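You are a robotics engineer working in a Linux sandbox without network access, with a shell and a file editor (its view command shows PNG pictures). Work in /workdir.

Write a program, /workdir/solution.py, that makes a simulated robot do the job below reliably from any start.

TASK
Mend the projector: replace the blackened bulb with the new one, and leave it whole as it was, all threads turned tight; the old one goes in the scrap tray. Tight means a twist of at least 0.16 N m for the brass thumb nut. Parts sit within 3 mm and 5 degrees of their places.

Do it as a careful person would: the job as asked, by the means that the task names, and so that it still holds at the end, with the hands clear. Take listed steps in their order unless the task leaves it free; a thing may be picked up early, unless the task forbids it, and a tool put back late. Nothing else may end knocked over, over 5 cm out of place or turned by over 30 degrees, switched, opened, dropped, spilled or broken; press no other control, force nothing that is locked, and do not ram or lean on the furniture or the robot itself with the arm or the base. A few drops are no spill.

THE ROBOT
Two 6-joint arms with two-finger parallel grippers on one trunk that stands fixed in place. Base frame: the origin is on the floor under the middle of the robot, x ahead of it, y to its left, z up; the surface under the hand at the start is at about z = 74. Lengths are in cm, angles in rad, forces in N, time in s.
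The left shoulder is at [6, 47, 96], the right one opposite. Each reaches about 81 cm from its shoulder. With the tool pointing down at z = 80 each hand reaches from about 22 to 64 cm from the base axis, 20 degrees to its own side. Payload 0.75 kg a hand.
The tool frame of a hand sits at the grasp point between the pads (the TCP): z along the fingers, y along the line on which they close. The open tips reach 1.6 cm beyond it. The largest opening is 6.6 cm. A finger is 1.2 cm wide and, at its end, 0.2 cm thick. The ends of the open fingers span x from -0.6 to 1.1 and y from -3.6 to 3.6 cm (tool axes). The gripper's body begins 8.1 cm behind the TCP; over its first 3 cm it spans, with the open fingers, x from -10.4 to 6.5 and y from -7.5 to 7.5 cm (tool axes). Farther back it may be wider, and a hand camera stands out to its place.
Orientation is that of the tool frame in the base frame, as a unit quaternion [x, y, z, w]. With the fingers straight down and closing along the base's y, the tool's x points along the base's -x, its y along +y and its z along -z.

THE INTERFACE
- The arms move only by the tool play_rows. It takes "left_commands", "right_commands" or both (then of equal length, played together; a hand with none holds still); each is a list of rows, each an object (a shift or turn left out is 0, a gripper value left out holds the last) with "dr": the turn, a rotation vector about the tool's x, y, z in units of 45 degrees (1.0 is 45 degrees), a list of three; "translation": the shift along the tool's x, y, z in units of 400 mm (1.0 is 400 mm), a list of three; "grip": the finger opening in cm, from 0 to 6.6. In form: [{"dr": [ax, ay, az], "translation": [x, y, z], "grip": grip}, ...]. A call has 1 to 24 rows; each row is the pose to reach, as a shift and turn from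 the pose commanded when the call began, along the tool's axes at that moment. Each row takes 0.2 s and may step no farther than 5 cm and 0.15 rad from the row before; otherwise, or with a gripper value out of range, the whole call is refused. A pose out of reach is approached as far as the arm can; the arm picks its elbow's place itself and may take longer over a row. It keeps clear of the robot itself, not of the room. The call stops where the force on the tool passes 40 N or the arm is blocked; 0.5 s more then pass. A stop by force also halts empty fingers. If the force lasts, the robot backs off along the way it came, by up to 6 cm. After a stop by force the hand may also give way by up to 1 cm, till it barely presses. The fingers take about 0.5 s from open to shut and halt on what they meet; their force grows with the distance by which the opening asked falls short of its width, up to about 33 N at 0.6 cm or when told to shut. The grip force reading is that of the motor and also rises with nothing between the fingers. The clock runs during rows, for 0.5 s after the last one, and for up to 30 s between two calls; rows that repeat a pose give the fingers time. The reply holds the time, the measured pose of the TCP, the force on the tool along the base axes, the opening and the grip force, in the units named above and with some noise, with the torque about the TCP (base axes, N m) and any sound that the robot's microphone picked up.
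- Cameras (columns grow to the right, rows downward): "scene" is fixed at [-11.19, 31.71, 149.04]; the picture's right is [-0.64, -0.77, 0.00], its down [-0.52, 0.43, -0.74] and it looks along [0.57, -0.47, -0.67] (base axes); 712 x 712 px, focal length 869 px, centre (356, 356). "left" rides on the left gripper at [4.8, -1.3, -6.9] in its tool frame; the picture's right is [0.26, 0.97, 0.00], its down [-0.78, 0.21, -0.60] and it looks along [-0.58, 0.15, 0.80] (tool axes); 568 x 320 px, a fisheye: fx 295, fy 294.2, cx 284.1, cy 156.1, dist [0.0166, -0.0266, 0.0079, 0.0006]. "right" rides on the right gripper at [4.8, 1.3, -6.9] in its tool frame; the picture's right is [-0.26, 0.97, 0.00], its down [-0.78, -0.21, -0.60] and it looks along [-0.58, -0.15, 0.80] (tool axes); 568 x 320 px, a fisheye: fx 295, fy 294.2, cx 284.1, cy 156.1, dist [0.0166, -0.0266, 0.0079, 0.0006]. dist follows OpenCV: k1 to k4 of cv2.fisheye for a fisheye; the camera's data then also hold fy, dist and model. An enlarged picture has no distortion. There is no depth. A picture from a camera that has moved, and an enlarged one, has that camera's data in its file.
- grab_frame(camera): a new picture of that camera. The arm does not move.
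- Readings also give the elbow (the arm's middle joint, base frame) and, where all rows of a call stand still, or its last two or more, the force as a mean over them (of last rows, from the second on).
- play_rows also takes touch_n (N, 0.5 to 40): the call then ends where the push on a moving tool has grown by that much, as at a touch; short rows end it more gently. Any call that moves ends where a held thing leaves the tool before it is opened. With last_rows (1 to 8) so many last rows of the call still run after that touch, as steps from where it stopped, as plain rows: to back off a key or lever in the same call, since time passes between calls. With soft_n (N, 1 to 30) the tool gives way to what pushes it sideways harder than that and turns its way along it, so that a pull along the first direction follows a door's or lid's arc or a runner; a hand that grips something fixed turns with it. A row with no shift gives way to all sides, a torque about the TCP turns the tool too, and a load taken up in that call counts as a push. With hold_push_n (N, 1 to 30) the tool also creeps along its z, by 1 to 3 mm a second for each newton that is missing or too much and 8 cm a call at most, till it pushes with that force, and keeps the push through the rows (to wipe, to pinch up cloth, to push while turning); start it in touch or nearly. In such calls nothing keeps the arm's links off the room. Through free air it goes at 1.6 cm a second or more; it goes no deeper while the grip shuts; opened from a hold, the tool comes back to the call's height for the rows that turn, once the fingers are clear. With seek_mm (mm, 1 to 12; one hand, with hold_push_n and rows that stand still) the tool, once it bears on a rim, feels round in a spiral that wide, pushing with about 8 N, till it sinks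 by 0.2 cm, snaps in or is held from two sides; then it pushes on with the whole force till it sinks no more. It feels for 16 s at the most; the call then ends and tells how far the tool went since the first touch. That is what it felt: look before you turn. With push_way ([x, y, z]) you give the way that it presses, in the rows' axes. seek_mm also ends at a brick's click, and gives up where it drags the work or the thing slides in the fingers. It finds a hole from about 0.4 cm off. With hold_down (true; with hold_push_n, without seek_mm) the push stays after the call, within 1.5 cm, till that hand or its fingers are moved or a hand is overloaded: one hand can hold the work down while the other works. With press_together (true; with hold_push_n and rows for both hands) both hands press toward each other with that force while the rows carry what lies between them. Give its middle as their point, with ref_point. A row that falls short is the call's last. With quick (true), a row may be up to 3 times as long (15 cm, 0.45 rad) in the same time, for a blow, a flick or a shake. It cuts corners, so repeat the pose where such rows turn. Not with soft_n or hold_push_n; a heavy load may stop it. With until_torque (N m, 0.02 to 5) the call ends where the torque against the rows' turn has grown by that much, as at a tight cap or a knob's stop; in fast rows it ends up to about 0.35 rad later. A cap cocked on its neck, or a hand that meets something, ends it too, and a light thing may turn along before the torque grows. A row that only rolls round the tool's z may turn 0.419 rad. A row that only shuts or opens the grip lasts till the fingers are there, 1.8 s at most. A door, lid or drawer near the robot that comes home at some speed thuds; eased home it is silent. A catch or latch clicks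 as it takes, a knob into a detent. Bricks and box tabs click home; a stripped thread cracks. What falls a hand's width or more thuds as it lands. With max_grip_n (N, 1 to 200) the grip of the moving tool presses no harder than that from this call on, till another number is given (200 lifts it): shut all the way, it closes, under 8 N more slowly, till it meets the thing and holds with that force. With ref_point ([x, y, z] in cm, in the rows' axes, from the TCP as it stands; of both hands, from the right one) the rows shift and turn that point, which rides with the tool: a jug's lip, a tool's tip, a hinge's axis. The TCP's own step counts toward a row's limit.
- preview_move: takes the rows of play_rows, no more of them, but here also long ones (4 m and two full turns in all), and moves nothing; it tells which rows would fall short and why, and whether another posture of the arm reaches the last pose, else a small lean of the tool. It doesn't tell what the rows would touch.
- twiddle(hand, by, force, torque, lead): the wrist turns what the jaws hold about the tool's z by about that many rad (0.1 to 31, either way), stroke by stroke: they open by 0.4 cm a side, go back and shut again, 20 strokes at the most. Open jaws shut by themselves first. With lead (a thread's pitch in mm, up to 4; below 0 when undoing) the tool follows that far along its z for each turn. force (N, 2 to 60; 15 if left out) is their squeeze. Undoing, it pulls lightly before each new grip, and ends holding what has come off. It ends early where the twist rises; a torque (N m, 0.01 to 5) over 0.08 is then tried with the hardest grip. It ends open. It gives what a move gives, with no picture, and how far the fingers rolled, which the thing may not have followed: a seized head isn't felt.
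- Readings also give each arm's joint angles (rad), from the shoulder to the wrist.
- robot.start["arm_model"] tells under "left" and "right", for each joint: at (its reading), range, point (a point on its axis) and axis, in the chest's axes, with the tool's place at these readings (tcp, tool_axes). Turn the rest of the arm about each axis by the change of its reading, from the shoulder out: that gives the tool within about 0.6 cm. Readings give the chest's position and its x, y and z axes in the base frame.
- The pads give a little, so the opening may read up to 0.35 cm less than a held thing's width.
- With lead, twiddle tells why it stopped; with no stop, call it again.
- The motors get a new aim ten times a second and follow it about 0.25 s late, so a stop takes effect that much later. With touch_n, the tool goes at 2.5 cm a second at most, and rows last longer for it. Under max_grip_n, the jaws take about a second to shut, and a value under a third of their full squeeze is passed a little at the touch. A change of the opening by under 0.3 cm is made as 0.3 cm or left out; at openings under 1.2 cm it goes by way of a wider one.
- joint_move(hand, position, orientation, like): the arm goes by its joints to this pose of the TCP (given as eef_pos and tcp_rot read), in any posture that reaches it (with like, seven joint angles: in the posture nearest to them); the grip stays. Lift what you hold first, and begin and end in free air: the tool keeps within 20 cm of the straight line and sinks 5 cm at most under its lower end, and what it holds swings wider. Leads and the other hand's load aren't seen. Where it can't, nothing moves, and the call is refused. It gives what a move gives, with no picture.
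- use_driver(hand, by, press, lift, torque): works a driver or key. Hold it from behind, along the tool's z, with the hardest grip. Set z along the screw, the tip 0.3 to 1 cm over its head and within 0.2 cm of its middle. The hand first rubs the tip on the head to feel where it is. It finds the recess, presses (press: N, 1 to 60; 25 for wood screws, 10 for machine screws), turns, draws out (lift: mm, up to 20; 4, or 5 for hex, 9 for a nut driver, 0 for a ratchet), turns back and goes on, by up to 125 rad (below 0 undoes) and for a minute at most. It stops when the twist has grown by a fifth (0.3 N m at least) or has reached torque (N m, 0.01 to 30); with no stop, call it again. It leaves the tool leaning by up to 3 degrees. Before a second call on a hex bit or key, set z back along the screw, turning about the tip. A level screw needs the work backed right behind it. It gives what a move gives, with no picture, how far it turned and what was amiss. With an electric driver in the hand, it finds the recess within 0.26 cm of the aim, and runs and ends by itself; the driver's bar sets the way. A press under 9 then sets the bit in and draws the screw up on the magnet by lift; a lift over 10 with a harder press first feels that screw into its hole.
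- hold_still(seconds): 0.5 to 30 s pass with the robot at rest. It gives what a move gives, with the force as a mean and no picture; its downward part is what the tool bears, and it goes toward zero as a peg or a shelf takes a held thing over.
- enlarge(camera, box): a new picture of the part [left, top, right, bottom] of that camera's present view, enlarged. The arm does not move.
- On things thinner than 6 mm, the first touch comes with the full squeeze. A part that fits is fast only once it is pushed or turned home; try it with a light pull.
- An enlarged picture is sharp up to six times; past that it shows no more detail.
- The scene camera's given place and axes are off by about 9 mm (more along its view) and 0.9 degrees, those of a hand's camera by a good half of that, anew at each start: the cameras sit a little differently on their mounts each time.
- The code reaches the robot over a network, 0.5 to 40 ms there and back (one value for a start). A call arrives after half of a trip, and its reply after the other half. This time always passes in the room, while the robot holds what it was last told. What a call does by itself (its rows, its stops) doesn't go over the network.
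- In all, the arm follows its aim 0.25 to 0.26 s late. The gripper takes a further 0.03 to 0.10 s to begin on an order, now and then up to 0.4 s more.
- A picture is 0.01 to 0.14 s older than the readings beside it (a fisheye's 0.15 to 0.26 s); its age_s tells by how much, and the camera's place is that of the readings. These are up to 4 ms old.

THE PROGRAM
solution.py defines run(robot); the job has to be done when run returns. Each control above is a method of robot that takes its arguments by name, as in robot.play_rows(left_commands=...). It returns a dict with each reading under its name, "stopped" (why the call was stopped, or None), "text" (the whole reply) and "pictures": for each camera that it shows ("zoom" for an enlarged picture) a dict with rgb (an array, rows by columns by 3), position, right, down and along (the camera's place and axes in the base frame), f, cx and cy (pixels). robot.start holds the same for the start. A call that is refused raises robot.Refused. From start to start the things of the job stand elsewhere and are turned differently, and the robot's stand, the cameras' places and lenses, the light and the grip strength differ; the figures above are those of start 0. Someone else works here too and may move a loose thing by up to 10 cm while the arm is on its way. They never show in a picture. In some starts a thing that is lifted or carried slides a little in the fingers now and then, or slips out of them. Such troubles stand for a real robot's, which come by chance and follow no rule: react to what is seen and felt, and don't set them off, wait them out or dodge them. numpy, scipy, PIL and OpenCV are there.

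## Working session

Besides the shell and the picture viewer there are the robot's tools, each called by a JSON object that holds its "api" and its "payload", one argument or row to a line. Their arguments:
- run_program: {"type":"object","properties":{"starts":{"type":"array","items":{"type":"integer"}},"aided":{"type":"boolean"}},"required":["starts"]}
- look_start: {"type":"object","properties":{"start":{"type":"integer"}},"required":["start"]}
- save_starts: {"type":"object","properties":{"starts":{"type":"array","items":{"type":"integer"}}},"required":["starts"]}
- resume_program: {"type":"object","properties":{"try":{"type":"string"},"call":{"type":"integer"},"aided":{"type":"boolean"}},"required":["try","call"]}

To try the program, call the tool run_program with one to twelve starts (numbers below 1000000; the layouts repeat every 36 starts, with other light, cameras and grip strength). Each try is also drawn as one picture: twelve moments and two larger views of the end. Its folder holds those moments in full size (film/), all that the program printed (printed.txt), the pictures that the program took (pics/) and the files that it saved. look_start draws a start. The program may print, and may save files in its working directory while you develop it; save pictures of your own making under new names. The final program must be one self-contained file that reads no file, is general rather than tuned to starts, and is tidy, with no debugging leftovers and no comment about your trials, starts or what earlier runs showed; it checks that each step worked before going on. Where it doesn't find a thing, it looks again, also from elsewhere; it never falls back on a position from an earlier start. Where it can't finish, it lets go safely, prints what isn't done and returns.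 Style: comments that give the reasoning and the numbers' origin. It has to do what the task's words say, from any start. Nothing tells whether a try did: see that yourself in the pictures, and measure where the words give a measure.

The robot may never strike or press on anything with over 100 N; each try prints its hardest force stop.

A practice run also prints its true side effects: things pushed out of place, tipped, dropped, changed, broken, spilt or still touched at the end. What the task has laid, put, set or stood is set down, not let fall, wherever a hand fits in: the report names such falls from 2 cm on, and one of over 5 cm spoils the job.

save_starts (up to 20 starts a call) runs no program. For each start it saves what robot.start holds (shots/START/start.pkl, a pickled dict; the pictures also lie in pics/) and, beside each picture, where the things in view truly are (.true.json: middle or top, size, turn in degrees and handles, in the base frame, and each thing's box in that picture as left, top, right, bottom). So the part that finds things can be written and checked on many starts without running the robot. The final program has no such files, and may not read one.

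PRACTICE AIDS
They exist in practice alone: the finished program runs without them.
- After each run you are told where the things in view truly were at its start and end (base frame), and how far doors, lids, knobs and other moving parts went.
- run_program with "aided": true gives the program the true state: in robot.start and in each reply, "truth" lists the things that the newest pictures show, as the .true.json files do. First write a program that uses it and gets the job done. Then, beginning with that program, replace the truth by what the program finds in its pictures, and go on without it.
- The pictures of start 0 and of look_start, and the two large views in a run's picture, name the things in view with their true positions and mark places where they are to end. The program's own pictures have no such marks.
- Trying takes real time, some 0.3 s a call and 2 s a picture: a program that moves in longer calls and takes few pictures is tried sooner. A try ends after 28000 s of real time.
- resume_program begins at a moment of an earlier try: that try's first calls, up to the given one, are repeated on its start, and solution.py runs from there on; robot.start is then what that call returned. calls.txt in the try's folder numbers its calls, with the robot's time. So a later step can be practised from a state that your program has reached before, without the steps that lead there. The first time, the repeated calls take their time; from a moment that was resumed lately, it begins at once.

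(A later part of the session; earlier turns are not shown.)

```bash
cd /workdir && cat src/e_job.py
```

```text
# ------------------------------------------------------------------ handling

# A way to hold a thing: the tool's pose in its frame, its width between the pads, the opening
# to go round it with, and how far it reaches past the fingertips toward the hand.
Grasp = namedtuple("Grasp", "cost T width opening depth")
Plan = namedtuple("Plan", "cost arm grasp")
FIRM = 25  # N: the most that a push fit takes
HOVER = 2.5  # cm of air under the fingers or their load before they go down
CENTRED = -np.arctan2(PAD[0], PAD[2] - WRIST[2])  # the lean that puts the wrist right over the pads' middle


def pads_at(point, yaw=0.0, lean=0.0):
    """The tool's pose with the pads' middle at a point."""
    return pose(tool_down(yaw, lean), point) @ shift(*-PAD)


def from_above(point, width, opening, depth, leans, yaws=(0,)):
    """Grasps of an upright thing whose top is at the point. A lean helps only with reach, so it costs."""
    return [Grasp(2 * i / len(leans), pads_at(point - EZ * depth, yaw * DEG, CENTRED + lean * DEG), width, opening, depth)
            for i, lean in enumerate(leans) for yaw in yaws]


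def across_bulb(leans, places):
    """Grasps across a bulb, 3 mm behind the fingertips, at places (z, width) along it. Going
    down a little to one side lets a finger into a narrow gap; the bulb just rolls over to it."""
    return sorted((Grasp(abs(abs(lean) - 72) / 40 + abs(z - 0.3) / 2 + 3 * abs(side),
                         pads_at((0, side, z), 0, lean * DEG) @ shift(0, 0, 0.2), width, width + 1.0 - abs(side), 1.6)
                   for lean in leans for z, width in places for side in (0, -0.25, 0.25)), key=lambda grasp: grasp.cost)


ON_GLASS = [(0.3, 2.5), (1.5, 2.5), (-0.9, 2.5)]
GRASPS = {"nut": from_above(EZ * 1.5, 2.6, 4.2, 1.0, (0, -3, -6, 3, 6, -12)),
          "cover": from_above(EY * 2.8, 5.8, OPEN, 3.0, (0, -12, 12, -22, -32), (-90, 90)),
          "heat glass": from_above(EZ * 0, 4.3, 6.2, 3.0, (0, -10, 10, -20, 20, -30)),
          "standing bulb": from_above(EZ * 3.8, 2.5, 4.0, 2.4, (0, -5, -10, 5, 10, -18)),
          # With the camera on the side of the tip, it is on top and sees the socket when the bulb is stood up.
          "bulb to stand": across_bulb((50, 65, 78), ON_GLASS),
          "lying bulb": across_bulb([s * a for a in (60, 75, 90, 105, 120) for s in (1, -1)], ON_GLASS + [(2.3, 2.5), (-3.1, 1.5)])}


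def spins(options, step=10):
    """For (cost, pose) options of a round thing, all the poses in which it fills the same places."""
    turns = [yawed(angle * DEG) for angle in range(0, 360, step)]
    return [(cost, T @ spin) for cost, T in options for spin in turns]


def pinched(local):
    """Where a thing in the tool frame comes to lie when the fingers shut on it: midway, along the pads."""
    axis = local[:3, 2]
    T = shift(*PAD) @ pose(turn(np.cross(axis, unit(axis * [1, 0, 1])))) @ shift(*-PAD) @ local
    return shift(0, -T[1, 3]) @ T


class Handler(Room):
    """Plans and makes the moves that take a thing and put it somewhere else."""

    def spots(self, thing, wish):
        """Free places on the board, and on the table before it, each with a cost; the best first."""
        standing = Solids(self.parts([thing])[2:])
        options = []
        for x, y in itertools.product((-14, -6.5, -3, 0, 3, 6), np.arange(-18, 37, 3)):
            for yaw in np.arange(0, thing.symmetry, 45 * DEG) if thing.symmetry else [0]:
                T = thing.resting(x, y, yaw)
                T = shift(*(T[:3, 3] - apply(T, thing.points.mean(0)))[:2]) @ T
                points = apply(T, thing.points[::3])
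                low, high = points.min(0) - 0.6, points.max(0) + 0.6
                gap = standing.distance(points).min()
                if gap > 1.4 and floor_under(*low[:2]) == floor_under(*high[:2]) == floor_under(x, y):
                    options.append((0.08 * np.hypot(x - wish[0], y - wish[1]) + 2 / min(gap, 4), T))
        return sorted(options, key=lambda option: option[0])

    def strain(self, arm, T, width, solids, force=0):
        """A cost for a pose that grows as it nears an obstacle or a joint's limit, and with
        how far the soft joints give sideways under an upright force."""
        q = arm.posture(T) if T[2, 2] < 0 and solids.distance(apply(T, finger_pair(width)[::3])).min() > 0.1 else None
        other = self.pressing and self.pressing.balls(self.pressing.q, 0)
        gap = 0 if q is None else self.clearance(arm, q, width, solids, None, other)
        if gap <= 0.1:
            return np.inf
        J = arm.jacobian(q, PAD)[3:] if force else np.zeros((3, 6))
        return 0.5 / min(gap, 2.5) + 0.04 / (arm.slack(q) + 0.02) + np.linalg.norm(J[:2] @ (J[2] * force / STIFFNESS))

    def cheapest(self, arm, thing, options, grasp, lift, limit=np.inf):
        """Of a thing's poses, the one at which an arm best comes to it, holds it and lifts it; with the cost."""
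        solids, best = self.obstacles(thing), (limit, None)
        for cost, T in sorted(options, key=lambda option: option[0]):
            tool = T @ grasp.T
            force = FIRM if isinstance(thing, Bulb) and min(T[2, 2], -grasp.T[2, 2]) > 0.9 else 0
            for X, width, load in ((tool, grasp.opening, force), (shift(0, 0, lift) @ tool, grasp.width, 0),
                                   (tool @ shift(0, 0, -grasp.depth - HOVER), grasp.opening, 0)):
                if cost < best[0]:
                    cost += self.strain(arm, X, width, solids, load)
            if cost < best[0]:
                best = (cost, T)
        return best

    def plan(self, thing, grasps, goals=None, lift=HOVER):
        """The arm and the grasp that serve best both to take a thing and to put it at one of the goals,
        coming down by lift."""
        starts = [(0.0, thing.T)] if thing is self.cover else spins([(0.0, thing.T)])
        rise = thing.lift if thing.parent is self.projector else HOVER
        best = Plan(np.inf, None, None)
        for grasp, arm in itertools.product(grasps, [arm for arm in self.arms if arm is not self.pressing]):
            cost, start = self.cheapest(arm, thing, starts, grasp, rise, best.cost - grasp.cost)
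            if start is not None and goals is not None:
                held = grasp._replace(T=inv(pinched(inv(grasp.T))))
                put, goal = self.cheapest(arm, thing, goals, held, lift, best.cost - grasp.cost - cost)
                cost += np.inf if goal is None else put
            if start is not None and grasp.cost + cost < best.cost:
                best = Plan(grasp.cost + cost, arm, grasp._replace(T=inv(thing.T) @ start @ grasp.T))
        return best

    def way_stations(self, bulb, grasps, goals, lift):
        """Places to lay a bulb from which it can be brought to one of the goals."""
        ways = [(arm, grasp) for grasp in grasps[:3] for arm in self.arms
                if self.cheapest(arm, bulb, goals, grasp, lift)[1] is not None]
        stations = []
        for cost, T in self.spots(bulb, (-6, -4))[:160]:
            onward = [self.cheapest(arm, bulb, spins([(cost + grasp.cost, T)], 180), grasp, HOVER)[0] for arm, grasp in ways]
            stations.append((min(onward, default=np.inf), T))
        return sorted((station for station in stations if station[0] < np.inf), key=lambda station: station[0])[:24]

    def tray_places(self):
        """Places for a bulb along the tray's floor, which is 6.6 x 10.6 cm."""
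        x, y, z = self.tray.T[:3, 3]
        return [(abs(off) / 15, Bulb.lying(x, y, z + 0.4, self.tray.yaw(self.tray.T) + (side + off) * DEG))
                for side in (90, -90) for off in (0, -20, 20)]

    @staticmethod
    def sloping(places):
        """For a bulb that is held by its tip: the lying poses with that end raised. It then sinks by 1.6 cm at most."""
        return [(cost + rise / 8, Bulb.lying(T[0, 3], T[1, 3], T[2, 3] - 1.25, heading(T[:3, 2]), rise * DEG))
                for cost, T in places for rise in (18, 26, 34)]

    def approach(self, plan, thing):
        """Brings the open fingers round a thing, looking twice on the way."""
        _, arm, grasp = plan
        if arm is None:
            thing.lost = thing.parent is None
            raise Trouble(f"neither hand can get at the {thing.name}")
        self.rest(self.other(arm))
        self.travel(arm, thing.T @ grasp.T @ shift(0, 0, -grasp.depth - HOVER))
        planned, near = thing.T, grasp.T @ shift(0, 0, -grasp.depth - 0.6)
        if not self.sight(self.look(arm, OPEN), thing, 2.0):
            (thing.parent or thing).lost = True
            raise Trouble(f"the {thing.name} is not where it was")
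        if np.linalg.norm(between(planned, thing.T)[3:5]) > 1.3:
            raise Trouble(f"the {thing.name} is not quite where it was")
        arm.move(thing.T @ near)
        self.sight(self.look(arm, grasp.opening), thing, 0.4)
        arm.settle(thing.T @ near, across=0.07)
        short = arm.advance(thing.T @ grasp.T, 0.5)
        if short > 0.45:
            raise Trouble(f"the fingers met something {short:.1f} cm short of the {thing.name}")

    def pinch(self, arm, thing, grasp, squeeze):
        # The pads give by up to 0.35 cm; a bulb's collar may get between them instead of its base.
        width = arm.grip(0, squeeze)
        if not grasp.width - 0.45 < width < max(grasp.width + 0.15, 2.6):
            if thing.parent is None or width < grasp.width / 3:
                thing.mislay()
            raise Trouble(f"the fingers shut to {width:.1f} cm on the {thing.name}")
        thing.grasp = grasp

    def take(self, plan, thing):
        """Grips a thing and lifts it clear."""
        self.approach(plan, thing)
        self.pinch(plan.arm, thing, plan.grasp, thing.squeeze)
        self.lift(plan.arm, thing)

    def lift(self, arm, thing):
        """Raises a gripped thing clear of its place, going higher if it slides in the fingers."""
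        top = thing.T[2, 3] + (thing.lift if thing.parent is self.projector else HOVER)
        thing.parent, thing.local = arm, pinched(inv(arm.T) @ thing.T)
        for _ in range(2):
            if top - thing.T[2, 3] > 0.4:
                arm.move(shift(0, 0, top - thing.T[2, 3]) @ arm.T, 4.0, False)
                self.check_load(arm)

    def holds(self, arm):
        return arm.width > self.load(arm).grasp.width - 0.7

    def lose(self, thing):
        """Notes that a thing has fallen: back into its seat if it was right above it, else anywhere."""
        height = self.above_seat(thing)
        if height is not None and height < thing.lift + 2.5:
            thing.set(self.projector.T @ thing.seat @ shift(0, 0, THREAD * (thing is self.nut)), self.projector)
        else:
            thing.set(self.levelled(thing, thing.T))
            thing.mislay()

    def check_load(self, arm):
        """Makes sure that the hand holds its load, and looks how. Gives the picture if that showed it."""
        thing = self.load(arm)
        if not self.holds(arm):
            raise Trouble(f"the {thing.name} slipped out of the fingers")
        # The blackened bulb does not stand out against the black fingers.
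        view = None if thing is self.old else self.look(arm)
        return view if view and self.sight_load(view, arm) else None

    def carry(self, arm, goals, lift):
        """Carries the load to lift cm above the best of the goals, and gives that goal."""
        thing = self.load(arm)
        _, goal = self.cheapest(arm, thing, goals, thing.grasp._replace(T=inv(thing.local)), lift)
        if goal is None:
            raise Trouble(f"the {arm.side} arm cannot bring the {thing.name} to its place")
        self.rest(self.other(arm))
        self.travel(arm, shift(0, 0, lift) @ goal @ inv(thing.local))
        self.check_load(arm)
        return goal

    def let_go(self, arm, grasp, way=None):
        """Opens the hand and takes it away, back along its fingers if no other way is given."""
        arm.grip(grasp.opening)
        way = -arm.T[:3, 2] if way is None else way
        arm.move(shift(*way * (grasp.depth + HOVER)) @ arm.T, 4.0, False)

    def set_down(self, arm, goal):
        """Lowers the load onto the floor at the goal, which it is above, and lets go."""
        thing = self.load(arm)
        arm.move(shift(0, 0, 1.5) @ goal @ inv(thing.local))
        short = arm.advance(shift(0, 0, -0.8) @ goal @ inv(thing.local)) - 0.8
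        if short > 1.3:
            raise Trouble(f"something is under the {thing.name}")
        thing.set(self.levelled(thing, thing.T))
        self.let_go(arm, thing.grasp, EZ)
        thing.lost = not self.sight(self.look(arm, OPEN), thing, 2.0)

    def insert(self, arm, goal, leeway, proof=None):
        """Lowers the load into its seat, a pose on the projector, trying a little to each side where it
        catches. It is in once it is within leeway cm of the seat's height, and any further proof succeeds."""
        thing = self.load(arm)
        axis = thing.local[:3, 2]

        def aim(height):
            return shift(*offset + EZ * height) @ self.projector.T @ yawed(twist * DEG) @ goal @ inv(thing.local)

        def height():
            return thing.T[2, 3] - (self.projector.T @ goal)[2, 3]

        def check():
            view = self.check_load(arm)
            if not view or angle_between(axis, thing.local[:3, 2]) > 10 * DEG:
                raise Trouble(f"the {thing.name} has swung in the fingers")
            return view

        # A picture tells least along the line of sight. Each fit takes up a miss of about 1.5 mm,
        # which at the cover's far end is a twist about the stud of not much over a degree.
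        along = unit(((arm.T @ arm.mount)[:3, 3] - thing.T[:3, 3]) * [1, 1, 0])
        twists = [(0, 0, 1.5), (0, 0, -1.5)] if thing is self.cover else []
        for a, b, twist in [(0, 0, 0)] * 2 + twists + [(1, 0, 0), (-1, 0, 0), (0, 1, 0), (0, -1, 0), (2, 0, 0), (-2, 0, 0)]:
            offset = 0.18 * (a * along + b * np.cross(EZ, along))
            # All the close fits begin within 1.5 cm of the seat.
            if height() > 2.5:
                arm.settle(aim(height()), thing.local[:3, 3])
                arm.advance(aim(1.9), 0.6)
            if height() < 2.5:
                # Nut and bulb leave their seats in view, so one picture shows how far they are off.
                if thing in (self.nut, self.new):
                    self.sight(check(), self.projector, 0.3)
                arm.settle(aim(1.9), thing.local[:3, 3])
                arm.advance(aim(-0.5), 0.25)
            check()
            if height() < leeway and (proof is None or proof(arm)):
                return
            arm.move(aim(max(1.9, height() + 0.9)), 2.0, False)
        raise Trouble(f"the {thing.name} does not go into its seat")
```

```bash
cd /workdir && cat src/b_arm.py
```

```text
# ------------------------------------------------------------------ the arms

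JOINTS = [0, 1, 3, 4, 5, 6]  # the third of the seven readings is a fixed joint
# Friction lets a joint rest this far (rad) either side of its aim; the shoulder's band lies
# off centre because of gravity. These are first guesses, relearnt at every move in free air.
PLAY = np.array([0.002, 0.011, 0.007, 0.003, 0.004, 0.004])
DROOP = np.array([0.0, -0.008, 0.002, 0.002, -0.002, 0.0])
STIFFNESS = np.array([43, 265, 227, 10.4, 37, 10.4]) * 100  # N cm/rad: torque reading against lag
STRAIGHT_ELBOW = 0.62  # the elbow reads 0.2 when straight, and wanders unless it is bent by some 24 degrees
STRAIGHT_WRIST = 0.3
WRIST = np.array([0, 0, -20.0])  # where the last three axes meet, in the tool frame
# The fingers' inner faces recede, so they grip with their tips, which span x from -0.07 to 0.93.
PAD = np.array([0.43, 0, 1.5])
OPEN = 6.6


def finger_edges(width):
    """The outline of both fingers in the tool frame, triangulated from pictures at several openings."""
    parts = []
    for s in (-1, 1):
        y = width / 2 - 0.009
        near, far = (0.928, s * y, 1.6), (-0.071, s * y, 1.59)
        parts += [line(near, far, 0.1, EZ, LIGHT, 0.1),
                  line(far, (-1.637, s * (y + 0.436), -2.91), 0.22, -EX, LIGHT),
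                  line((0.928, s * (y + 0.165), 1.6), (1.433, s * (y + 1.282), -0.9), 0.13, (1, s, 0.5), LIGHT, 0.1)]
    return np.vstack(parts)


def finger_points():
    """Points on the +y finger, from cross-sections: z, the span in x, and that in y from the tip's inner edge."""
    sections = np.array([(1.6, -0.07, 0.93, 0, 0.2), (-0.9, -0.95, 1.45, 0.25, 1.3), (-2.6, -1.55, 2.2, 0.3, 2.2),
                         (-4.0, -2.1, 3.1, 0.4, 3.4), (-7.5, -3.0, 3.1, 0.4, 4.2)])
    points = []
    for z in (1.6, 1.1, 0.6, 0, -0.9, -1.8, -2.6, -4, -5.2, -6.4, -7.5):
        x0, x1, y0, y1 = (np.interp(-z, -sections[:, 0], column) for column in sections[:, 1:].T)
        points += [(x, y, z) for x in np.linspace(x0, x1, 3) for y in (y0, y1)]
    return np.array(points)


def finger_pair(width):
    finger = FINGER + (0, width / 2, 0)
    return np.vstack([finger, finger * (1, -1, 1)])


FINGER = finger_points()
# Balls round the rail, the motor and the bracket that stands out to -x.
BODY_BALL = 1.8
BODY = np.vstack([fill(part, 2.2) for part in (box(-2.2, 2.2, -5.4, 5.4, -9.1, -8.9), box(-2.2, 2.2, -1.5, 1.5, -15, -11.5),
                                               box(-9.4, -5, -1.2, 1.2, -12.9, -10.6))])


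class Arm:
    """One arm, addressed by the true pose of its tool in the world frame.

    The joints' zeros are off by up to 6 degrees and the camera sits up to 1 cm off its given
    place, so both are measured: the camera against its own fingers, the joints against the cover.
    """

    def __init__(self, link, side):
        self.link, self.side = link, side
        start = link.robot.start
        model = start["arm_model"][side]
        chest = np.array([0, 0, round(start["chest position"][2])])
        self.q0 = np.array(model["at"])[JOINTS]
        self.limits = np.array(model["range"])[JOINTS] + [0.1, -0.1]
        self.limits[2, 0], self.limits[4, 0] = STRAIGHT_ELBOW, STRAIGHT_WRIST
        self.points = np.array(model["point"])[JOINTS] + chest
        self.axes = unit(np.array(model["axis"])[JOINTS])
        self.tool0 = pose(nearest_rotation(np.array(model["tool_axes"]).T), np.array(model["tcp"]) + chest)
        # The tool's z is the last joint's axis; rounding in the model must not make a roll wobble.
        self.clockwise = np.sign(self.axes[5] @ self.tool0[:3, 2])  # the reading's way that tightens a nut
        self.axes[5], self.points[5] = self.tool0[:3, 2] * self.clockwise, self.tool0[:3, 3]
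        self.lens = View(start["pictures"][side])
        self.mount = inv(self.tool0) @ self.lens.T  # the camera in the tool frame
        self.mount_prior = (self.mount, np.diag([0.01] * 3 + [0.6] * 3) ** 2)
        self.mount_measured = False
        self.faults = np.zeros(9)  # six joint zeros, and the sag of shoulder, elbow and wrist
        self.base_prior = self.base = np.eye(4)  # the base frame in the world frame
        self.sightings = []
        self.read()
        self.aim = self.q.copy()  # the joints as last commanded
        self.band = np.stack([-PLAY, PLAY]) + DROOP  # aim minus reading at which a joint starts to move

    # Kinematics as the readings tell it.

    def chain(self, q):
        """The tool's pose, and the joints' axes and points, in the base frame."""
        M, axes, points = np.eye(4), [], []
        for axis, point, angle in zip(self.axes, self.points, q - self.q0):
            axes.append(M[:3, :3] @ axis)
            points.append(M[:3, :3] @ point + M[:3, 3])
            R = turn(axis * angle)
            M = M @ pose(R, point - R @ point)
        return M @ self.tool0, np.array(axes), np.array(points)

    def read(self):
        """The joints read in steps of 1.5 mrad; the finer tool position sharpens them."""
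        r = self.link.reading
        q = np.array(r[self.side + "_joint angles"])[JOINTS]
        read = pose(Rotation.from_quat(r[self.side + "_tcp_rot"]).as_matrix(), r[self.side + "_eef_pos"])
        T, axes, points = self.chain(q)
        w = np.array([1 / 0.001] * 3 + [1 / 0.012] * 3)
        J = np.vstack([axes.T, np.cross(axes, T[:3, 3] - points).T]) * w[:, None]
        self.q = q + np.linalg.solve(J.T @ J + np.eye(6) / 0.0006 ** 2, J.T @ (w * between(T, read)))
        self.width = r[self.side + "_gripper_width"]
        self.force = np.array(r[self.side + "_contact_force"])
        self.torque = np.array(r[self.side + "_wrist_torque"])

    # Kinematics as it truly is.

    def errors(self, q, faults=None):
        """True joint angles minus readings."""
        faults = self.faults if faults is None else faults
        # Gravity's moments on shoulder, elbow and wrist, as shares of those of a stretched arm.
        forearm = q[1] + q[2] - np.pi / 2
        hand = np.cos(forearm) * np.cos(q[4]) - np.sin(forearm) * np.sin(q[4]) * np.cos(q[3])
        wrist = np.cos(forearm) * np.cos(q[4]) * np.cos(q[3]) - np.sin(forearm) * np.sin(q[4])
        shoulder = 0.5 * (np.sin(q[1]) + np.cos(forearm)) + 0.1 * hand
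        return faults[:6] + [0, faults[6] * shoulder, faults[7] * (np.cos(forearm) + 0.2 * hand), 0, faults[8] * wrist, 0]

    def true(self, q):
        return self.base @ self.chain(q + self.errors(q))[0]

    @property
    def T(self):
        return self.true(self.q)

    @property
    def shoulder(self):
        return apply(self.base, self.points[1])

    def jacobian(self, q, point=(0, 0, 0)):
        """The turn of the tool and the shift of a point of it for each joint, in the world's axes."""
        T, axes, points = self.chain(q + self.errors(q))
        R = self.base[:3, :3]
        return np.vstack([R @ axes.T, R @ np.cross(axes, apply(T, point) - points).T])

    def solve(self, T, q):
        """The readings near q at which the tool truly is at T, or None."""
        q = q.copy()
        w = np.array([20.0] * 3 + [1.0] * 3)
        for _ in range(40):
            e = between(self.true(q), T) * w
            size = np.linalg.norm(e)
            if size < 2e-3:
                return q
            J = self.jacobian(q) * w[:, None]
            step = np.linalg.solve(J.T @ J + np.eye(6) * (0.01 + 0.3 * size), J.T @ e)
            q += step * min(1, 0.5 / (np.abs(step).max() + 1e-12))
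            q[2] = max(q[2], 0.3)
        return None

    def reach(self, T, q):
        """The readings near q for T. At the end of its reach, the tool tips about its pads toward the shoulder."""
        point = apply(T, PAD)
        for lean in np.arange(0, 6, 0.5) * DEG:
            found = self.solve(pose(tipped(heading(self.shoulder - point), lean), point) @ shift(*-point) @ T, q)
            if found is not None and self.slack(found) > -0.07:
                return found
        raise Trouble(f"the {self.side} arm cannot reach {np.round(T[:3, 3], 1)}")

    def posture(self, T):
        """The readings for T in closed form, with the elbow up and each joint clear of its limits, or None."""
        T = inv(self.base) @ T
        shoulder, elbow, wrist = self.points[1], self.points[2], self.points[4]
        upper, fore, reach = elbow - shoulder, wrist - elbow, apply(T, WRIST) - shoulder
        a, b, c = np.linalg.norm([upper, fore, reach], axis=1)
        if not 20 < c < a + b:
            return None
        bend = np.arccos((c * c - a * a - b * b) / (2 * a * b))
        rise = np.arcsin(reach[2] / c) + np.arctan2(b * np.sin(bend), a + b * np.cos(bend))
        ahead = unit((wrist - shoulder) * [1, 1, 0])
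        q = self.q0 + [angle_about(self.axes[0], ahead, reach), np.arctan2(upper[2], upper @ ahead) - rise,
                       bend - angle_between(upper, fore), 0, 0, 0]
        _, _, points = self.chain(q)
        q[4] = angle_between(points[4] - points[2], T[:3, 2])
        for joint, column in ((3, 2), (5, 0)):
            now, axes, _ = self.chain(q)
            q[joint] += angle_about(axes[joint], now[:3, column], T[:3, column])
        q = (q - self.errors(q) + np.pi) % (2 * np.pi) - np.pi
        return q if self.slack(q) > 0 else None

    def slack(self, q):
        """How far the joints are from their limits."""
        return min((q - self.limits[:, 0]).min(), (self.limits[:, 1] - q).min())

    def balls(self, q, width):
        """Centres and radii of balls that cover the arm and the hand, and the tool's pose."""
        T, _, points = self.chain(q + self.errors(q))
        T, points = self.base @ T, apply(self.base, points)
        hand = apply(T, np.vstack([finger_pair(width), BODY, self.mount[:3, 3] + (0.5, 0, -0.8), WRIST * 0.85]))
        links = np.vstack([np.linspace(points[1], points[2], 7), np.linspace(points[2], points[4], 9)])
        radii = np.r_[np.zeros(2 * len(FINGER)), np.full(len(BODY), BODY_BALL), 2.2, 3.8, np.full(len(links), 4.2)]
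        return np.vstack([hand, links]), radii, T

    # Calibration.

    def measure_mount(self):
        """Places the camera in the tool frame from the fingers' outlines at two openings."""
        pictures = []
        for opening in (3.5, OPEN):
            self.grip(opening)
            pictures.append((View(self.link.call("grab_frame", camera=self.side)["pictures"][self.side]), finger_edges(self.width)))
        # A coarse search comes first: 1 cm on the mount is 30 pixels at the fingertips.
        grid = np.arange(-1.2, 1.21, 0.08)
        moves = np.array(list(itertools.product(grid, grid, np.arange(-1.2, 1.21, 0.3)))) @ self.mount[:3, :3].T
        score = sum(contrast(view, edges[::2], self.mount, -moves, 0.09) for view, edges in pictures)
        sigma = np.array([0.6 * DEG] * 3 + [0.8] * 3)
        fit = fit_pose(lambda _: [(view, edges, lambda X: X) for view, edges in pictures],
                       shift(*moves[score.argmax()]) @ self.mount, sigma, (6, 4, 2.5, 2), 0.7)
        if fit.share < 0.55:
            return False
        information = np.linalg.inv(fit.cov + np.diag([0.15 * DEG] * 3 + [0.01] * 3) ** 2)
        self.mount, self.mount_measured = fit.T, True
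        self.mount_prior = (fit.T, np.linalg.inv(information + np.diag(sigma ** -2)))
        return True

    def learn(self, camera):
        """Refits the arm's faults and its place in the world to the camera poses fitted so far."""
        if not self.sightings:
            self.base_prior = self.base = shift(*(camera.T - self.T @ self.mount)[:2, 3]) @ self.base
        base = self.base_prior
        # Backlash, which the model leaves out, moves the camera by about 0.2 degrees and 0.8 mm.
        cov = camera.cov + np.diag([0.2 * DEG] * 3 + [0.08] * 3) ** 2
        self.sightings.append((self.q.copy(), camera, np.linalg.cholesky(np.linalg.inv(cov)).T))
        mount0, mount_cov = self.mount_prior
        mount_root = np.linalg.cholesky(np.linalg.inv(mount_cov)).T
        spread = np.r_[np.array([1.5, 2, 2, 4, 3, 4]) * DEG, 0.02, 0.02, 0.01, np.array([0.4, 0.4, 4]) * DEG, 3, 3, 0.7]

        def unpack(x):
            return x[:9], pose(turn(x[9:12]), x[12:15]) @ base, nudge(mount0, x[15:])

        def misses(x):
            faults, frame, mount = unpack(x)
            r = [root @ (between(fit.T, frame @ self.chain(q + self.errors(q, faults))[0] @ mount) - fit.mean)
                 for q, fit, root in self.sightings]
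            return np.concatenate(r + [x[:15] / spread, mount_root @ x[15:]])

        D = self.base @ inv(base)
        x = np.r_[self.faults, rotvec(D[:3, :3]), D[:3, 3], between(mount0, self.mount)]
        scale = np.r_[spread, [0.01] * 3, [0.3] * 3]
        for loss in ("linear", "soft_l1"):
            x = least_squares(misses, x, loss=loss, f_scale=2.0, x_scale=scale, max_nfev=5).x
        self.faults, self.base, self.mount = unpack(x)

    # Pictures.

    def look(self):
        """A picture with the camera's true pose, the fingers masked."""
        view = View(self.link.call("grab_frame", camera=self.side)["pictures"][self.side])
        view.T, view.mask = self.T @ self.mount, self.finger_mask()
        return view

    def finger_mask(self):
        mask = np.zeros(self.lens.mask.shape, np.uint8)
        for s in (-1, 1):
            uv = self.lens.project((FINGER[FINGER[:, 2] > -6.5] + (0, self.width / 2, 0)) * (1, s, 1), self.mount)
            # A fisheye bends straight edges, so the finger is drawn slice by slice.
            for first in range(0, len(uv) - 6, 6):
                cv2.fillConvexPoly(mask, cv2.convexHull(np.clip(uv[first:first + 12], -3000, 3000).astype(np.int32)), 1)
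        return cv2.dilate(mask, np.ones((7, 7), np.uint8)) > 0

    # Motion.

    def play(self, aims):
        """Sends joint aims as rows, adding rows where a step would pass the limits of 5 cm and
        0.15 rad (0.419 for a plain roll)."""
        steps, last = [], self.aim
        for aim in aims:
            d = between(self.chain(last)[0], self.chain(aim)[0])
            most = 0.4 if np.abs(aim - last)[:5].max() < 1e-9 else 0.14
            n = int(max(np.linalg.norm(d[:3]) / most, abs(aim[5] - last[5]) / most, np.linalg.norm(d[3:]) / 4.6)) + 1
            steps += [last + (aim - last) * (i + 1) / n for i in range(n)]
            last = aim
        # The joints take half a second to come to rest, and a picture is a quarter of a second old.
        steps += [last] * 2
        for batch in np.array_split(np.array(steps), (len(steps) + 23) // 24):
            origin = inv(self.chain(self.aim)[0])
            rows = [{"translation": (D[:3, 3] / 40).tolist(), "dr": (rotvec(D[:3, :3]) / (np.pi / 4)).tolist()}
                    for D in (origin @ self.chain(aim)[0] for aim in batch)]
            self.send(rows)
            self.aim = batch[-1].copy()

    def send(self, rows, **options):
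        stopped = self.link.call("play_rows", **{self.side + "_commands": rows}, **options)["stopped"]
        if stopped:
            # After a stop the robot takes its measured pose as the new aim.
            self.aim = self.q.copy()
            raise Trouble(stopped.split(";")[0])

    def follow(self, postures, free=True):
        """Drives the readings through the postures, each aim leading by the joint's friction band.
        In free air, the lead that is left at the end tells where the band really lies."""
        middle, half = self.band.mean(0), 0.5 * (self.band[1] - self.band[0])
        # A joint left at the edge of its band creeps on, so those that are to rest are eased off.
        lead = np.clip(self.aim - self.q, middle - 0.5 * half, middle + 0.5 * half)
        way, last, aims = np.zeros(6), self.q.copy(), []
        for q in postures:
            moves = np.abs(q - last) > 0.0006
            way, last = np.where(moves, np.sign(q - last), way), np.where(moves, q, last)
            lead = np.where(way == 0, lead, middle + way * half)
            aims.append(q + lead)
        self.play(aims)
        if free:
            for j in np.flatnonzero(way):
                lag, edge, s = self.aim[j] - self.q[j], int(way[j] > 0), way[j]
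                self.band[1 - edge, j] = lag - s * np.clip(s * (lag - self.band[1 - edge, j]), 0.8 * PLAY[j], 3 * PLAY[j])
                self.band[edge, j] = lag
            # A band far off its usual place means that the aim is not where it is thought to be.
            off = self.band.mean(0) - DROOP
            off -= np.clip(off, -0.012, 0.012)
            self.band, self.aim = self.band - off, self.aim - off

    def rows(self, corners):
        """Postures along straight pieces in joint space, easing in and out, at most 3 cm and
        0.13 rad apart. Gives them and the way gone at each, in cm."""
        dense = np.vstack([np.linspace(a, b, 8, endpoint=False) for a, b in zip(corners, corners[1:])] + [corners[-1]])
        poses = [self.chain(q)[0] for q in dense]
        steps = np.array([between(A, B) for A, B in zip(poses, poses[1:])])
        sizes = np.maximum.reduce([np.linalg.norm(steps[:, 3:], axis=1), np.linalg.norm(steps[:, :3], axis=1) * 3 / 0.13,
                                   np.abs(np.diff(dense, axis=0)).max(1) * 3 / 0.16])
        marks = np.r_[0, np.cumsum(sizes + 1e-6)]
        count = np.arange(int(marks[-1] / 3) + 6)
        speeds = np.minimum(np.minimum(count + 1, 0.6 * (len(count) - count)), 3.5)
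        gone = np.cumsum(speeds) / speeds.sum() * marks[-1]
        return np.column_stack([np.interp(gone, marks, column) for column in dense.T]), gone

    def move(self, T, speed=5.0, free=True):
        """Goes along a straight line to T, easing in and out, at about speed cm/s."""
        q, T0 = self.q, self.T
        d = between(T0, T)
        n = int(max(np.linalg.norm(d[3:]) / (0.2 * speed), np.linalg.norm(d[:3]) / 0.06)) + 1
        n += 2 * (n > 1)
        postures = []
        for t in np.arange(1, n + 1) / n:
            q = self.reach(nudge(T0, d * (0.4 * t + 0.6 * t * t * (3 - 2 * t))), q)
            postures.append(q)
        self.follow(postures, free)

    def settle(self, T, point=PAD, across=0.05, tries=5):
        """Brings a point of the tool to its place at T in small steps. The big joints stick and
        slip by about 3 mrad, so the wrist takes up what is left, at the cost of a slight tilt."""
        scale = np.array([0.7 * DEG] * 3 + [across, across, 0.15])
        for _ in range(tries):
            e = np.r_[between(self.T, T)[:3], apply(T, point) - apply(self.T, point)] / scale
            if max(np.linalg.norm(e[:3]), np.hypot(*e[3:5]), abs(e[5])) < 1:
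                return
            J, options = self.jacobian(self.q, point) / scale[:, None], []
            for moving in itertools.product((0, 1), repeat=3):
                A = J * (moving + (1, 1, 1))
                step = np.linalg.solve(A.T @ A + np.eye(6) / 0.03 ** 2, A.T @ e)
                options.append((np.sum((J @ step - e) ** 2) + 0.2 * sum(moving), step))
            step = min(options, key=lambda option: option[0])[1]
            self.follow([self.q + 0.5 * step, self.q + step])

    def advance(self, T, step=0.3):
        """Goes straight to T in short steps, and stops at a touch. Gives how far it stayed short."""
        start = self.T
        d = between(start, T)
        length, way = np.linalg.norm(d[3:]), unit(d[3:])
        # Friction shifts the force reading by several newtons, but stays the same on the way down.
        unloaded = max(self.force[2], 1.5)
        for t in np.r_[np.linspace(0, 1, int(length / step) + 2)[1:], 1]:
            self.move(nudge(start, d * t), 5 * step, False)
            short = (T[:3, 3] - self.T[:3, 3]) @ way
            if self.force[2] > unloaded + 4.5 or short > (1 - t) * length + 0.9 or short < 0.12:
                break
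        return short

    def push(self, force, point=PAD):
        """Makes a point of the tool push upward with about that force (N; below 0 downward). Each joint's
        aim leads by its share of the load, so that the soft arm does not push sideways as well."""
        lead = self.jacobian(self.q, point)[5] * force / STIFFNESS
        half = 0.5 * (self.band[1] - self.band[0])
        aim = self.q + self.band.mean(0) + lead + np.clip(lead, -half, half)
        self.play([self.aim + (aim - self.aim) * t for t in (0.33, 0.67, 1)])

    def roll(self, reading):
        """Turns only the last joint, to the given reading, easing in and out so that the soft wrist does not swing."""
        start = self.aim[5]
        t = np.linspace(0, 1, int(abs(reading - start) / 0.27) + 3)[1:]
        self.play([np.r_[self.aim[:5], angle] for angle in start + (reading - start) * t * t * (3 - 2 * t)])

    def spin(self, reading, point):
        """Turns the last joint to the given reading while the wrist keeps a point of the tool,
        which lies off that joint's axis, in its place."""
        q, place, postures = self.q.copy(), apply(self.T, point), []
        for angle in np.linspace(q[5], reading, int(abs(reading - q[5]) / 0.135) + 2)[1:]:
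            q = np.r_[q[:5], angle]
            q[3:5] += np.linalg.solve(self.jacobian(q, point)[3:5, 3:5], (place - apply(self.true(q), point))[:2])
            postures.append(q)
        self.follow(postures, False)

    def grip(self, width, force=None):
        """Sets the opening, or shuts with at most force N. Gives the opening reached."""
        options = {} if force is None else {"max_grip_n": float(force)}
        self.send([{"grip": float(width)}] * 2, **options)
        return self.width


class Link:
    """Passes calls to the robot, keeps the arms' readings fresh and collects what is heard."""

    def __init__(self, robot):
        self.robot, self.reading, self.arms, self.heard = robot, robot.start, [], ""

    def call(self, name, **arguments):
        try:
            reply = getattr(self.robot, name)(**arguments)
        except self.robot.Refused as refusal:
            raise Trouble(f"{name} was refused: {refusal}")
        self.heard += "".join(text for text in reply["text"].splitlines() if text.startswith("heard"))
        if "left_joint angles" in reply:
            self.reading = reply
            for arm in self.arms:
                arm.read()
        return reply
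```

```bash
cd /workdir && cat src/z_dev.py dev/t.sh dev/n.sh; ls runs | tail -30
```

```text
# ---- development only
import pickle, time as _time, copyreg, traceback
np.set_printoptions(precision=2, suppress=True, linewidth=200)
LOG = []; OFFSET = [0]; JOB = [None]; TRUTH = {}
def say(*a):
    with open('trace.txt', 'a') as f: print(f'[{len(LOG) + OFFSET[0]} {JOB[0].link.reading["time_s"] if JOB[0] and JOB[0].link.reading else 0:.0f}s]', *a, file=f)
_call = Link.call
def _logged(self, name, **kw):
    r = _call(self, name, **kw)
    d = dict(r); d['pictures'] = {c: {k: v for k, v in p.items() if k != 'rgb'} for c, p in r.get('pictures', {}).items()}
    d['est'] = {a.side: dict(T=a.T, q=a.q.copy(), mount=a.mount.copy(), width=a.width, aim=a.aim.copy()) for a in self.arms}
    d['extra'] = []
    if d['pictures']: d['things'] = [(t.name, None if t.local is None else t.T, getattr(t.parent, 'name', None) or getattr(t.parent, 'side', None)) for t in JOB[0].things]
    LOG.append((name, kw, d))
    for t in r.get('truth') or []:
        if 'centre' in t: TRUTH[t['name']] = (t, len(LOG))
    if r.get('stopped'): say('STOP', name, r['stopped'])
    for l in r['text'].splitlines():
        if l.startswith('heard'): say(l)
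    return r
Link.call = _logged
NAMES = {'projector': ('projector', (0, 9.8, 2.6)), 'cover': ('louvred cover', (0, 2.8, -4.9)), 'nut': ('brass thumb nut', (0, 0, .75)), 'heat glass': ('green heat glass', (0, 0, -4.3)),
         'old bulb': ('blackened bulb', (0, 0, 0)), 'new bulb': ('new bulb', (0, 0, 0)), 'tray': ('scrap tray', (0, 0, 1.1))}
def vs_truth(th, T=None):
    n, c = NAMES[th.name]; T = th.T if T is None else T
    if n not in TRUTH or TRUTH[n][1] < len(LOG) or not hasattr(JOB[0], 'origin'): return ''
    t = TRUTH[n][0]; p = np.array(t['centre']) - JOB[0].origin
    return f"TRUE {p} y{t['yaw']:.0f} t{t['tilt']} err {apply(T, c) - p}"
def brief(T): return f"{T[:3, 3]} rot {rotvec(T[:3, :3]) / DEG}"
def wrap(cls, name, after):
    f = getattr(cls, name)
    def g(self, *a, **k):
        t = _time.process_time(); r = f(self, *a, **k); after(self, r, _time.process_time() - t, *a, **k); return r
    setattr(cls, name, g)
def _note(th, fit, tag):
    for e in LOG[::-1]:
        if e[2]['pictures']: e[2]['extra'].append((th.name, fit.T, fit.good, fit.shown, fit.score, tag)); break
def _match(self, fit, dt, th, view, start, half, sigma):
    _note(th, fit, 'match'); say(' match', th.name, 'OK' if fit.sure else 'NO', fit.good, fit.shown, f'{fit.score:.2f}', 'd', between(start, fit.T)[3:], between(start, fit.T)[:3] / DEG, vs_truth(th, fit.T))
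wrap(Room, 'match', _match)
_fit = Room.fit; LAST = [None]
def _fit2(self, th, *a, **k):
    fit = _fit(self, th, *a, **k); LAST[0] = max([fit] + ([LAST[0]] if LAST[0] else []), key=lambda f: f.good); return fit
Room.fit = _fit2
_sl = Room.sight_load
def _sight_load(self, view, arm):
    th = self.load(arm); before = th.local; LAST[0] = None; r = _sl(self, view, arm); fit = LAST[0]; _note(th, fit, 'load'); d = between(before, th.local)
    say(' load', th.name, 'OK' if r else 'NO', fit.good, fit.shown, f'{fit.score:.2f}', 'd', d[3:], d[:3] / DEG, 'w', arm.width, vs_truth(th)); return r
Room.sight_load = _sight_load
wrap(Room, 'sight', lambda s, r, dt, view, th, half: th.parent and say(' seated', th.name, th.local[:3, 3] - th.seat[:3, 3], vs_truth(th)))
wrap(Room, 'search', lambda s, r, dt, view, th, c: say('search', th.name, r, c, f'{dt:.1f}s', brief(th.T) if r else ''))
wrap(Room, 'place_camera', lambda s, r, dt, view, half: say('camera', f'{dt:.1f}s', r and (r.good, r.shown, between(view.T, r.T)[3:], between(view.T, r.T)[:3] / DEG)))
wrap(Room, 'calibrate', lambda s, r, dt, arm, half: say('calibrated', arm.side, r, arm.faults / DEG, arm.base[:3, 3], 'resid', [np.linalg.norm(between(f.T, arm.true(q) @ arm.mount)[3:]).round(2).item() for q, f, _ in arm.sightings]))
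wrap(Arm, 'measure_mount', lambda s, r, dt: say('mount', s.side, r, s.mount[:3, 3]))
wrap(Room, 'travel', lambda s, r, dt, arm, T: say('travel', arm.side, T[:3, 3], 'q', arm.q, 'err', between(T, arm.T)[3:], f'{dt:.1f}s'))
wrap(Arm, 'advance', lambda s, r, dt, T, step=0.3: say(' advance', s.side, T[:3, 3], f'short {r:.2f}', 'F', s.force, 'err', between(T, s.T)[3:]))
wrap(Arm, 'push', lambda s, r, dt, force, **k: say(' push', s.side, force, 'at', s.T[:3, 3], 'F', s.force, 'w', s.width))
wrap(Arm, 'spin', lambda s, r, dt, reading, *a, **k: say(' spun', s.side, f'{s.q[5]:.3f} lag {s.aim[5] - s.q[5]:.3f} twist {JOB[0].twist(s):.3f}', 'F', s.force, 'w', s.width, 'pad', apply(inv(JOB[0].nut.T) @ s.T, PAD), vs_truth(JOB[0].nut)[:34]))
wrap(Handler, 'pinch', lambda s, r, dt, arm, th, g, sq: say('pinch', th.name, arm.width, 'pad in thing', apply(inv(th.T) @ arm.T, PAD)))
wrap(Handler, 'plan', lambda s, r, dt, th, *a: say('plan', th.name, f'{r.cost:.1f} {dt:.1f}s', r.arm and (r.arm.side, f'lean {angle_between(r.grasp.T[:3, 2], -EZ) / DEG:.0f}', apply(r.grasp.T, PAD))))
wrap(Job, 'comes_off', lambda s, r, dt, arm: say(' pull', r, [round(float(e[2]['est'][arm.side]['T'][2, 3]), 2) for e in LOG[-3:]], vs_truth(s.nut)))
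wrap(Job, 'wrench', lambda s, r, dt, arm: say(' wrench', f'{r:.3f}', [int(1000 * e[2][arm.side + '_wrist_torque'][2]) for e in LOG[-21:] if e[0] == 'play_rows'], 'grip', LOG[-1][2][arm.side + '_finger_force'], vs_truth(s.nut)[:30], TRUTH.get('projector', [{}])[0].get('yaw')))
_cl = Handler.check_load
def _check_load(self, arm):
    r = _cl(self, arm); th = self.load(arm); d = between(self.projector.T @ th.seat, th.T)[3:]
    if np.hypot(*d[:2]) < 1 and d[2] < 1.75: say('  height', th.name, f'{d[2]:.2f}', vs_truth(th)[:24])
    return r
Handler.check_load = _check_load
def dump(): pickle.dump(LOG, open('log.pkl', 'wb'))
def save_state(name, obj):
    link = obj.link
    robot, reading, link.robot, link.reading = link.robot, link.reading, None, None
    import io, zlib
    class P(pickle.Pickler):
        def reducer_override(self, o):
            if isinstance(o, (Grasp, Plan)): return (type(o), tuple(o))
            if isinstance(o, Thing): return (copyreg._reconstructor, (type(o), object, None), {k: v for k, v in o.__dict__.items() if k in ('name', 'parent', 'local', 'grasp', 'lost')})
            if globals().get(type(o).__name__) is type(o) and not isinstance(o, type): return (copyreg._reconstructor, (type(o), object, None), o.__dict__)
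            return NotImplemented
        def persistent_id(self, o):
            if isinstance(o, type) and globals().get(o.__name__) is o: return o.__name__
            if isinstance(o, np.ndarray) and o.size > 50000: return (o.shape, o.dtype.str)
    f = io.BytesIO(); P(f).dump(obj); open(f'{name}_{len(LOG) + OFFSET[0]}.state', 'wb').write(zlib.compress(f.getvalue()))
    link.robot, link.reading = robot, reading
def load_state(robot, blob, n):
    import io, zlib, base64
    class U(pickle.Unpickler):
        def persistent_load(self, p): return globals()[p] if isinstance(p, str) else np.zeros(p[0], p[1])
    job = U(io.BytesIO(zlib.decompress(base64.b64decode(blob)))).load()
    for t, fresh in [(t, f) for t in job.things for f in make_things() if f.name == t.name]:
        for k, v in fresh.__dict__.items(): t.__dict__.setdefault(k, v)
    job.link.robot = robot; job.link.reading = robot.start; OFFSET[0] = n
    return job
_run, _Job, _attempt = run, Job, attempt
ORDER = ['calib', 'find the', 'unscrew', 'set the nut', 'set the cover', 'set the heat', 'pull', 'lay', 'stand', 'press', 'put the heat', 'put the cover', 'put the nut', 'turn', '']
SEEN = set()
class Enough(BaseException): pass
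def attempt(job, name, step):
    i = [name.startswith(o) for o in ORDER].index(True)
    if i not in SEEN: save_state(f's{i}', job); SEEN.add(i)
    if i >= globals().get('UNTIL', 99): raise Enough
    say('=====', i, name); dump()
    def logged():
        try: step()
        except Trouble as e: say('TROUBLE', e); raise
        except Exception: say('TROUBLE', traceback.format_exc()); raise
    return _attempt(job, name, logged)
def run(robot):
    job = JOB[0] = load_state(robot, BLOB, NCALL) if 'BLOB' in globals() else Job(robot)
    for t in robot.start.get('truth') or []:
        if 'nut' in t['name'] and 'centre' in t and not hasattr(job, 'origin'): job.origin = np.array(t['centre']) * [1, 1, 0]
    if 'FIX' in globals(): exec(FIX)
    job.__class__.__new__ = lambda cls, *a: job if a else object.__new__(cls); job.__class__.__init__ = lambda *a: None
    try: _run(robot)
    except Enough: print('stopped early')
    except Exception: say(traceback.format_exc()); raise
    finally: dump()
#!/bin/bash
# t.sh RUN FROM TO [EXCLUDE] : trace lines by call number
awk -v a=$2 -v b=$3 '{n=substr($1,2)+0; if (n>=a && n<=b) print}' /workdir/runs/$1/trace.txt | grep -Ev "${4:-seated}" | sed -E 's/  +/ /g; s/\[ /[/g; s/ \]/]/g; s/^\[([0-9]+) [0-9]+s\]/\1/; s/TRUE //; s/([^0-9])0\.([0-9])/\1.\2/g; s/ d \[[^]]*\] \[[^]]*\]//' | cut -c1-${W:-150}
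#!/bin/bash
# n.sh RUN FROM TO : nut-turning lines
awk -v a=$2 -v b=$3 '{n=substr($1,2)+0; if (n>=a && n<=b) print}' /workdir/runs/$1/trace.txt | grep -E "spun|pull |pinch nut|TROUBLE|=====|wrench|load nut" | sed -E 's/  +/ /g; s/\[ /[/g; s/ \]/]/g; s/^\[([0-9]+) [0-9]+s\]/\1/; s/TRUE //; s/ err.*//; s/([^0-9])0\.([0-9])/\1.\2/g; s/ lag [^ ]*//; s/in thing //; s/ d \[[^]]*\] \[[^]]*\]//' | cut -c1-${W:-130}
018_start2
018_start20
018_start3
018_start4
018_start7
019_start3
020_start37
020_start38
020_start40
020_start41
020_start42
020_start43
020_start44
020_start45
020_start46
020_start47
020_start54
020_start61
021_start40
021_start41
021_start43
021_start44
021_start48
021_start49
021_start54
021_start55
021_start62
021_start63
021_start71
021_start74
```

```bash
cd /workdir && dev/n.sh 021_start54 0 100000 | head -130
```

```text
0 ===== 0 calibrate the arms on the projector
50 ===== 1 find the tray and the new bulb
57 ===== 2 unscrew the nut
76 pinch nut 2.5 pad [.05 -.01 .59]
78 spun left 2.845 twist -.098 F [1.6 -1.8 5.3] w 2.48 pad [-.02 -0. .55] [0. 0. 90.] y-130 t0
83 pinch nut 2.49 pad [.06 -.02 .58]
85 spun left 2.847 twist -.097 F [9.1 -7.2 6.2] w 2.48 pad [-.16 -.08 .59] [-.2 0. 90.1] y-158 t0
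95 pinch nut 2.48 pad [-.25 .11 .28]
97 spun left 2.845 twist -.066 F [.8 -1.2 2.4] w 2.48 pad [-.39 .23 .39] [-.4 0. 90.2] y170 t0
107 pinch nut 2.52 pad [-0. .04 .5]
109 spun left 2.845 twist -.076 F [-4.5 3.9 1.] w 2.5 pad [-.03 .06 .92] [-.4 -.1 90.3] y138 t0
119 pinch nut 2.55 pad [.1 -.04 .77]
121 spun left 2.845 twist -.050 F [-3.7 3.2 0.] w 2.52 pad [.03 -.08 .65] [-.4 -.1 90.4] y107 t0
129 pinch nut 2.53 pad [-.04 .08 .47]
131 spun left 2.840 twist -.058 F [2.7 -1.2 2.8] w 2.53 pad [-.04 .1 .96] [-.3 -.1 90.5] y71 t0
139 pinch nut 2.53 pad [-.04 .03 .21]
141 spun left 1.513 twist -.062 F [-6.4 3.6 -2.4] w 2.55 pad [.1 .09 .9] [-.3 0. 91.] y-40 t4
145 pull True [93.12, 93.08, 94.04] [-.3 0. 92.9] y-40 t5
147 load nut OK 30 31 .89 w 2.5 [-.4 0. 95.9] y-40 t6
147 ===== 3 set the nut aside
149 load nut OK 29 31 .86 w 2.5 [-6.9 35.8 78.2] y-99 t10
160 ===== 4 set the cover aside
191 ===== 5 set the heat glass aside
229 ===== 6 pull the old bulb
271 ===== 7 lay the old bulb in the tray
339 ===== 8 stand the new bulb in the socket
446 ===== 9 press the new bulb home
468 ===== 10 put the heat glass back
532 ===== 11 put the cover back
592 ===== 12 put the nut on the stud
604 pinch nut 2.5 pad [.12 -.05 .53]
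606 load nut OK 30 30 .94 w 2.5 [-5.9 36.1 78.3] y-98 t0
609 load nut OK 29 30 .95 w 2.5 [-.2 0. 93.1] y-19 t2
618 load nut OK 30 30 .95 w 2.5 [-.5 0. 92.] y-20 t2
626 load nut OK 30 30 .94 w 2.48 [-.4 -.1 90.5] y-23 t0
627 spun left -1.637 twist .034 F [-2.8 1.9 -5.5] w 2.59 pad [.04 -.02 .33] [-.5 -.1 90.5] y-118 t0
630 pull False [91.67, 91.94, 91.91] [-.9 -.2 90.5] y-118 t0
632 ===== 13 turn the nut tight
654 pinch nut 2.56 pad [.13 -.17 .96]
656 TROUBLE stopped in row 1 (left hand): the held thing left the tool
659 ===== 13 turn the nut tight
677 pinch nut 2.49 pad [-.03 -.01 .27]
679 spun left -2.845 twist .002 F [-1.3 .7 3.6] w 2.49 pad [-.1 .08 .14] [-.9 -.2 90.4] y114 t0
688 pinch nut 2.5 pad [.02 -.02 .02]
690 spun left -2.847 twist .010 F [-5.6 4.5 -.4] w 2.49 pad [-.03 .06 -.14] [-.8 -.2 90.3] y144 t0
700 pinch nut 2.5 pad [-.12 .13 .22]
702 spun left -2.847 twist .021 F [-8.4 5.4 -.1] w 2.49 pad [-.22 .13 .03] [-.8 -.2 90.2] y174 t0
712 pinch nut 2.53 pad [.11 -.12 1.11]
714 spun left -2.841 twist .003 F [-5.1 4.4 -.7] w 2.53 pad [.06 .05 1.11] [-.8 -.2 90.1] y-144 t0
724 pinch nut 2.56 pad [.06 -.07 .67]
726 spun left -2.845 twist -.042 F [2.4 -1.3 -2.4] w 2.5 pad [.05 .04 .94] [-.8 -.2 90.] y-97 t0
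735 pinch nut 2.5 pad [-.07 .04 .3]
737 spun left -2.824 twist .249 F [-7.3 5.6 7.3] w 2.44 pad [-.63 .26 .07] [-.6 -.2 90.] y-35 t1
743 pinch nut 2.55 pad [.05 -.05 .87]
745 TROUBLE stopped in row 12 (left hand): the held thing left the tool
749 ===== 13 turn the nut tight
765 pinch nut 2.53 pad [.02 -.03 1.09]
767 TROUBLE stopped in row 5 (left hand): the held thing left the tool
770 ===== 13 turn the nut tight
771 TROUBLE stopped in row 6 (left hand): the force on the tool passed its limit at 40 N (the readings are from after the stop)
775 ===== 13 turn the nut tight
798 pinch nut 2.53 pad [-.02 -.03 .59]
800 TROUBLE stopped in row 6 (left hand): the held thing left the tool
803 ===== 14 empty the left hand
803 ===== 14 empty the right hand
803 ===== 14 take the left hand away
805 ===== 14 take the right hand away
```

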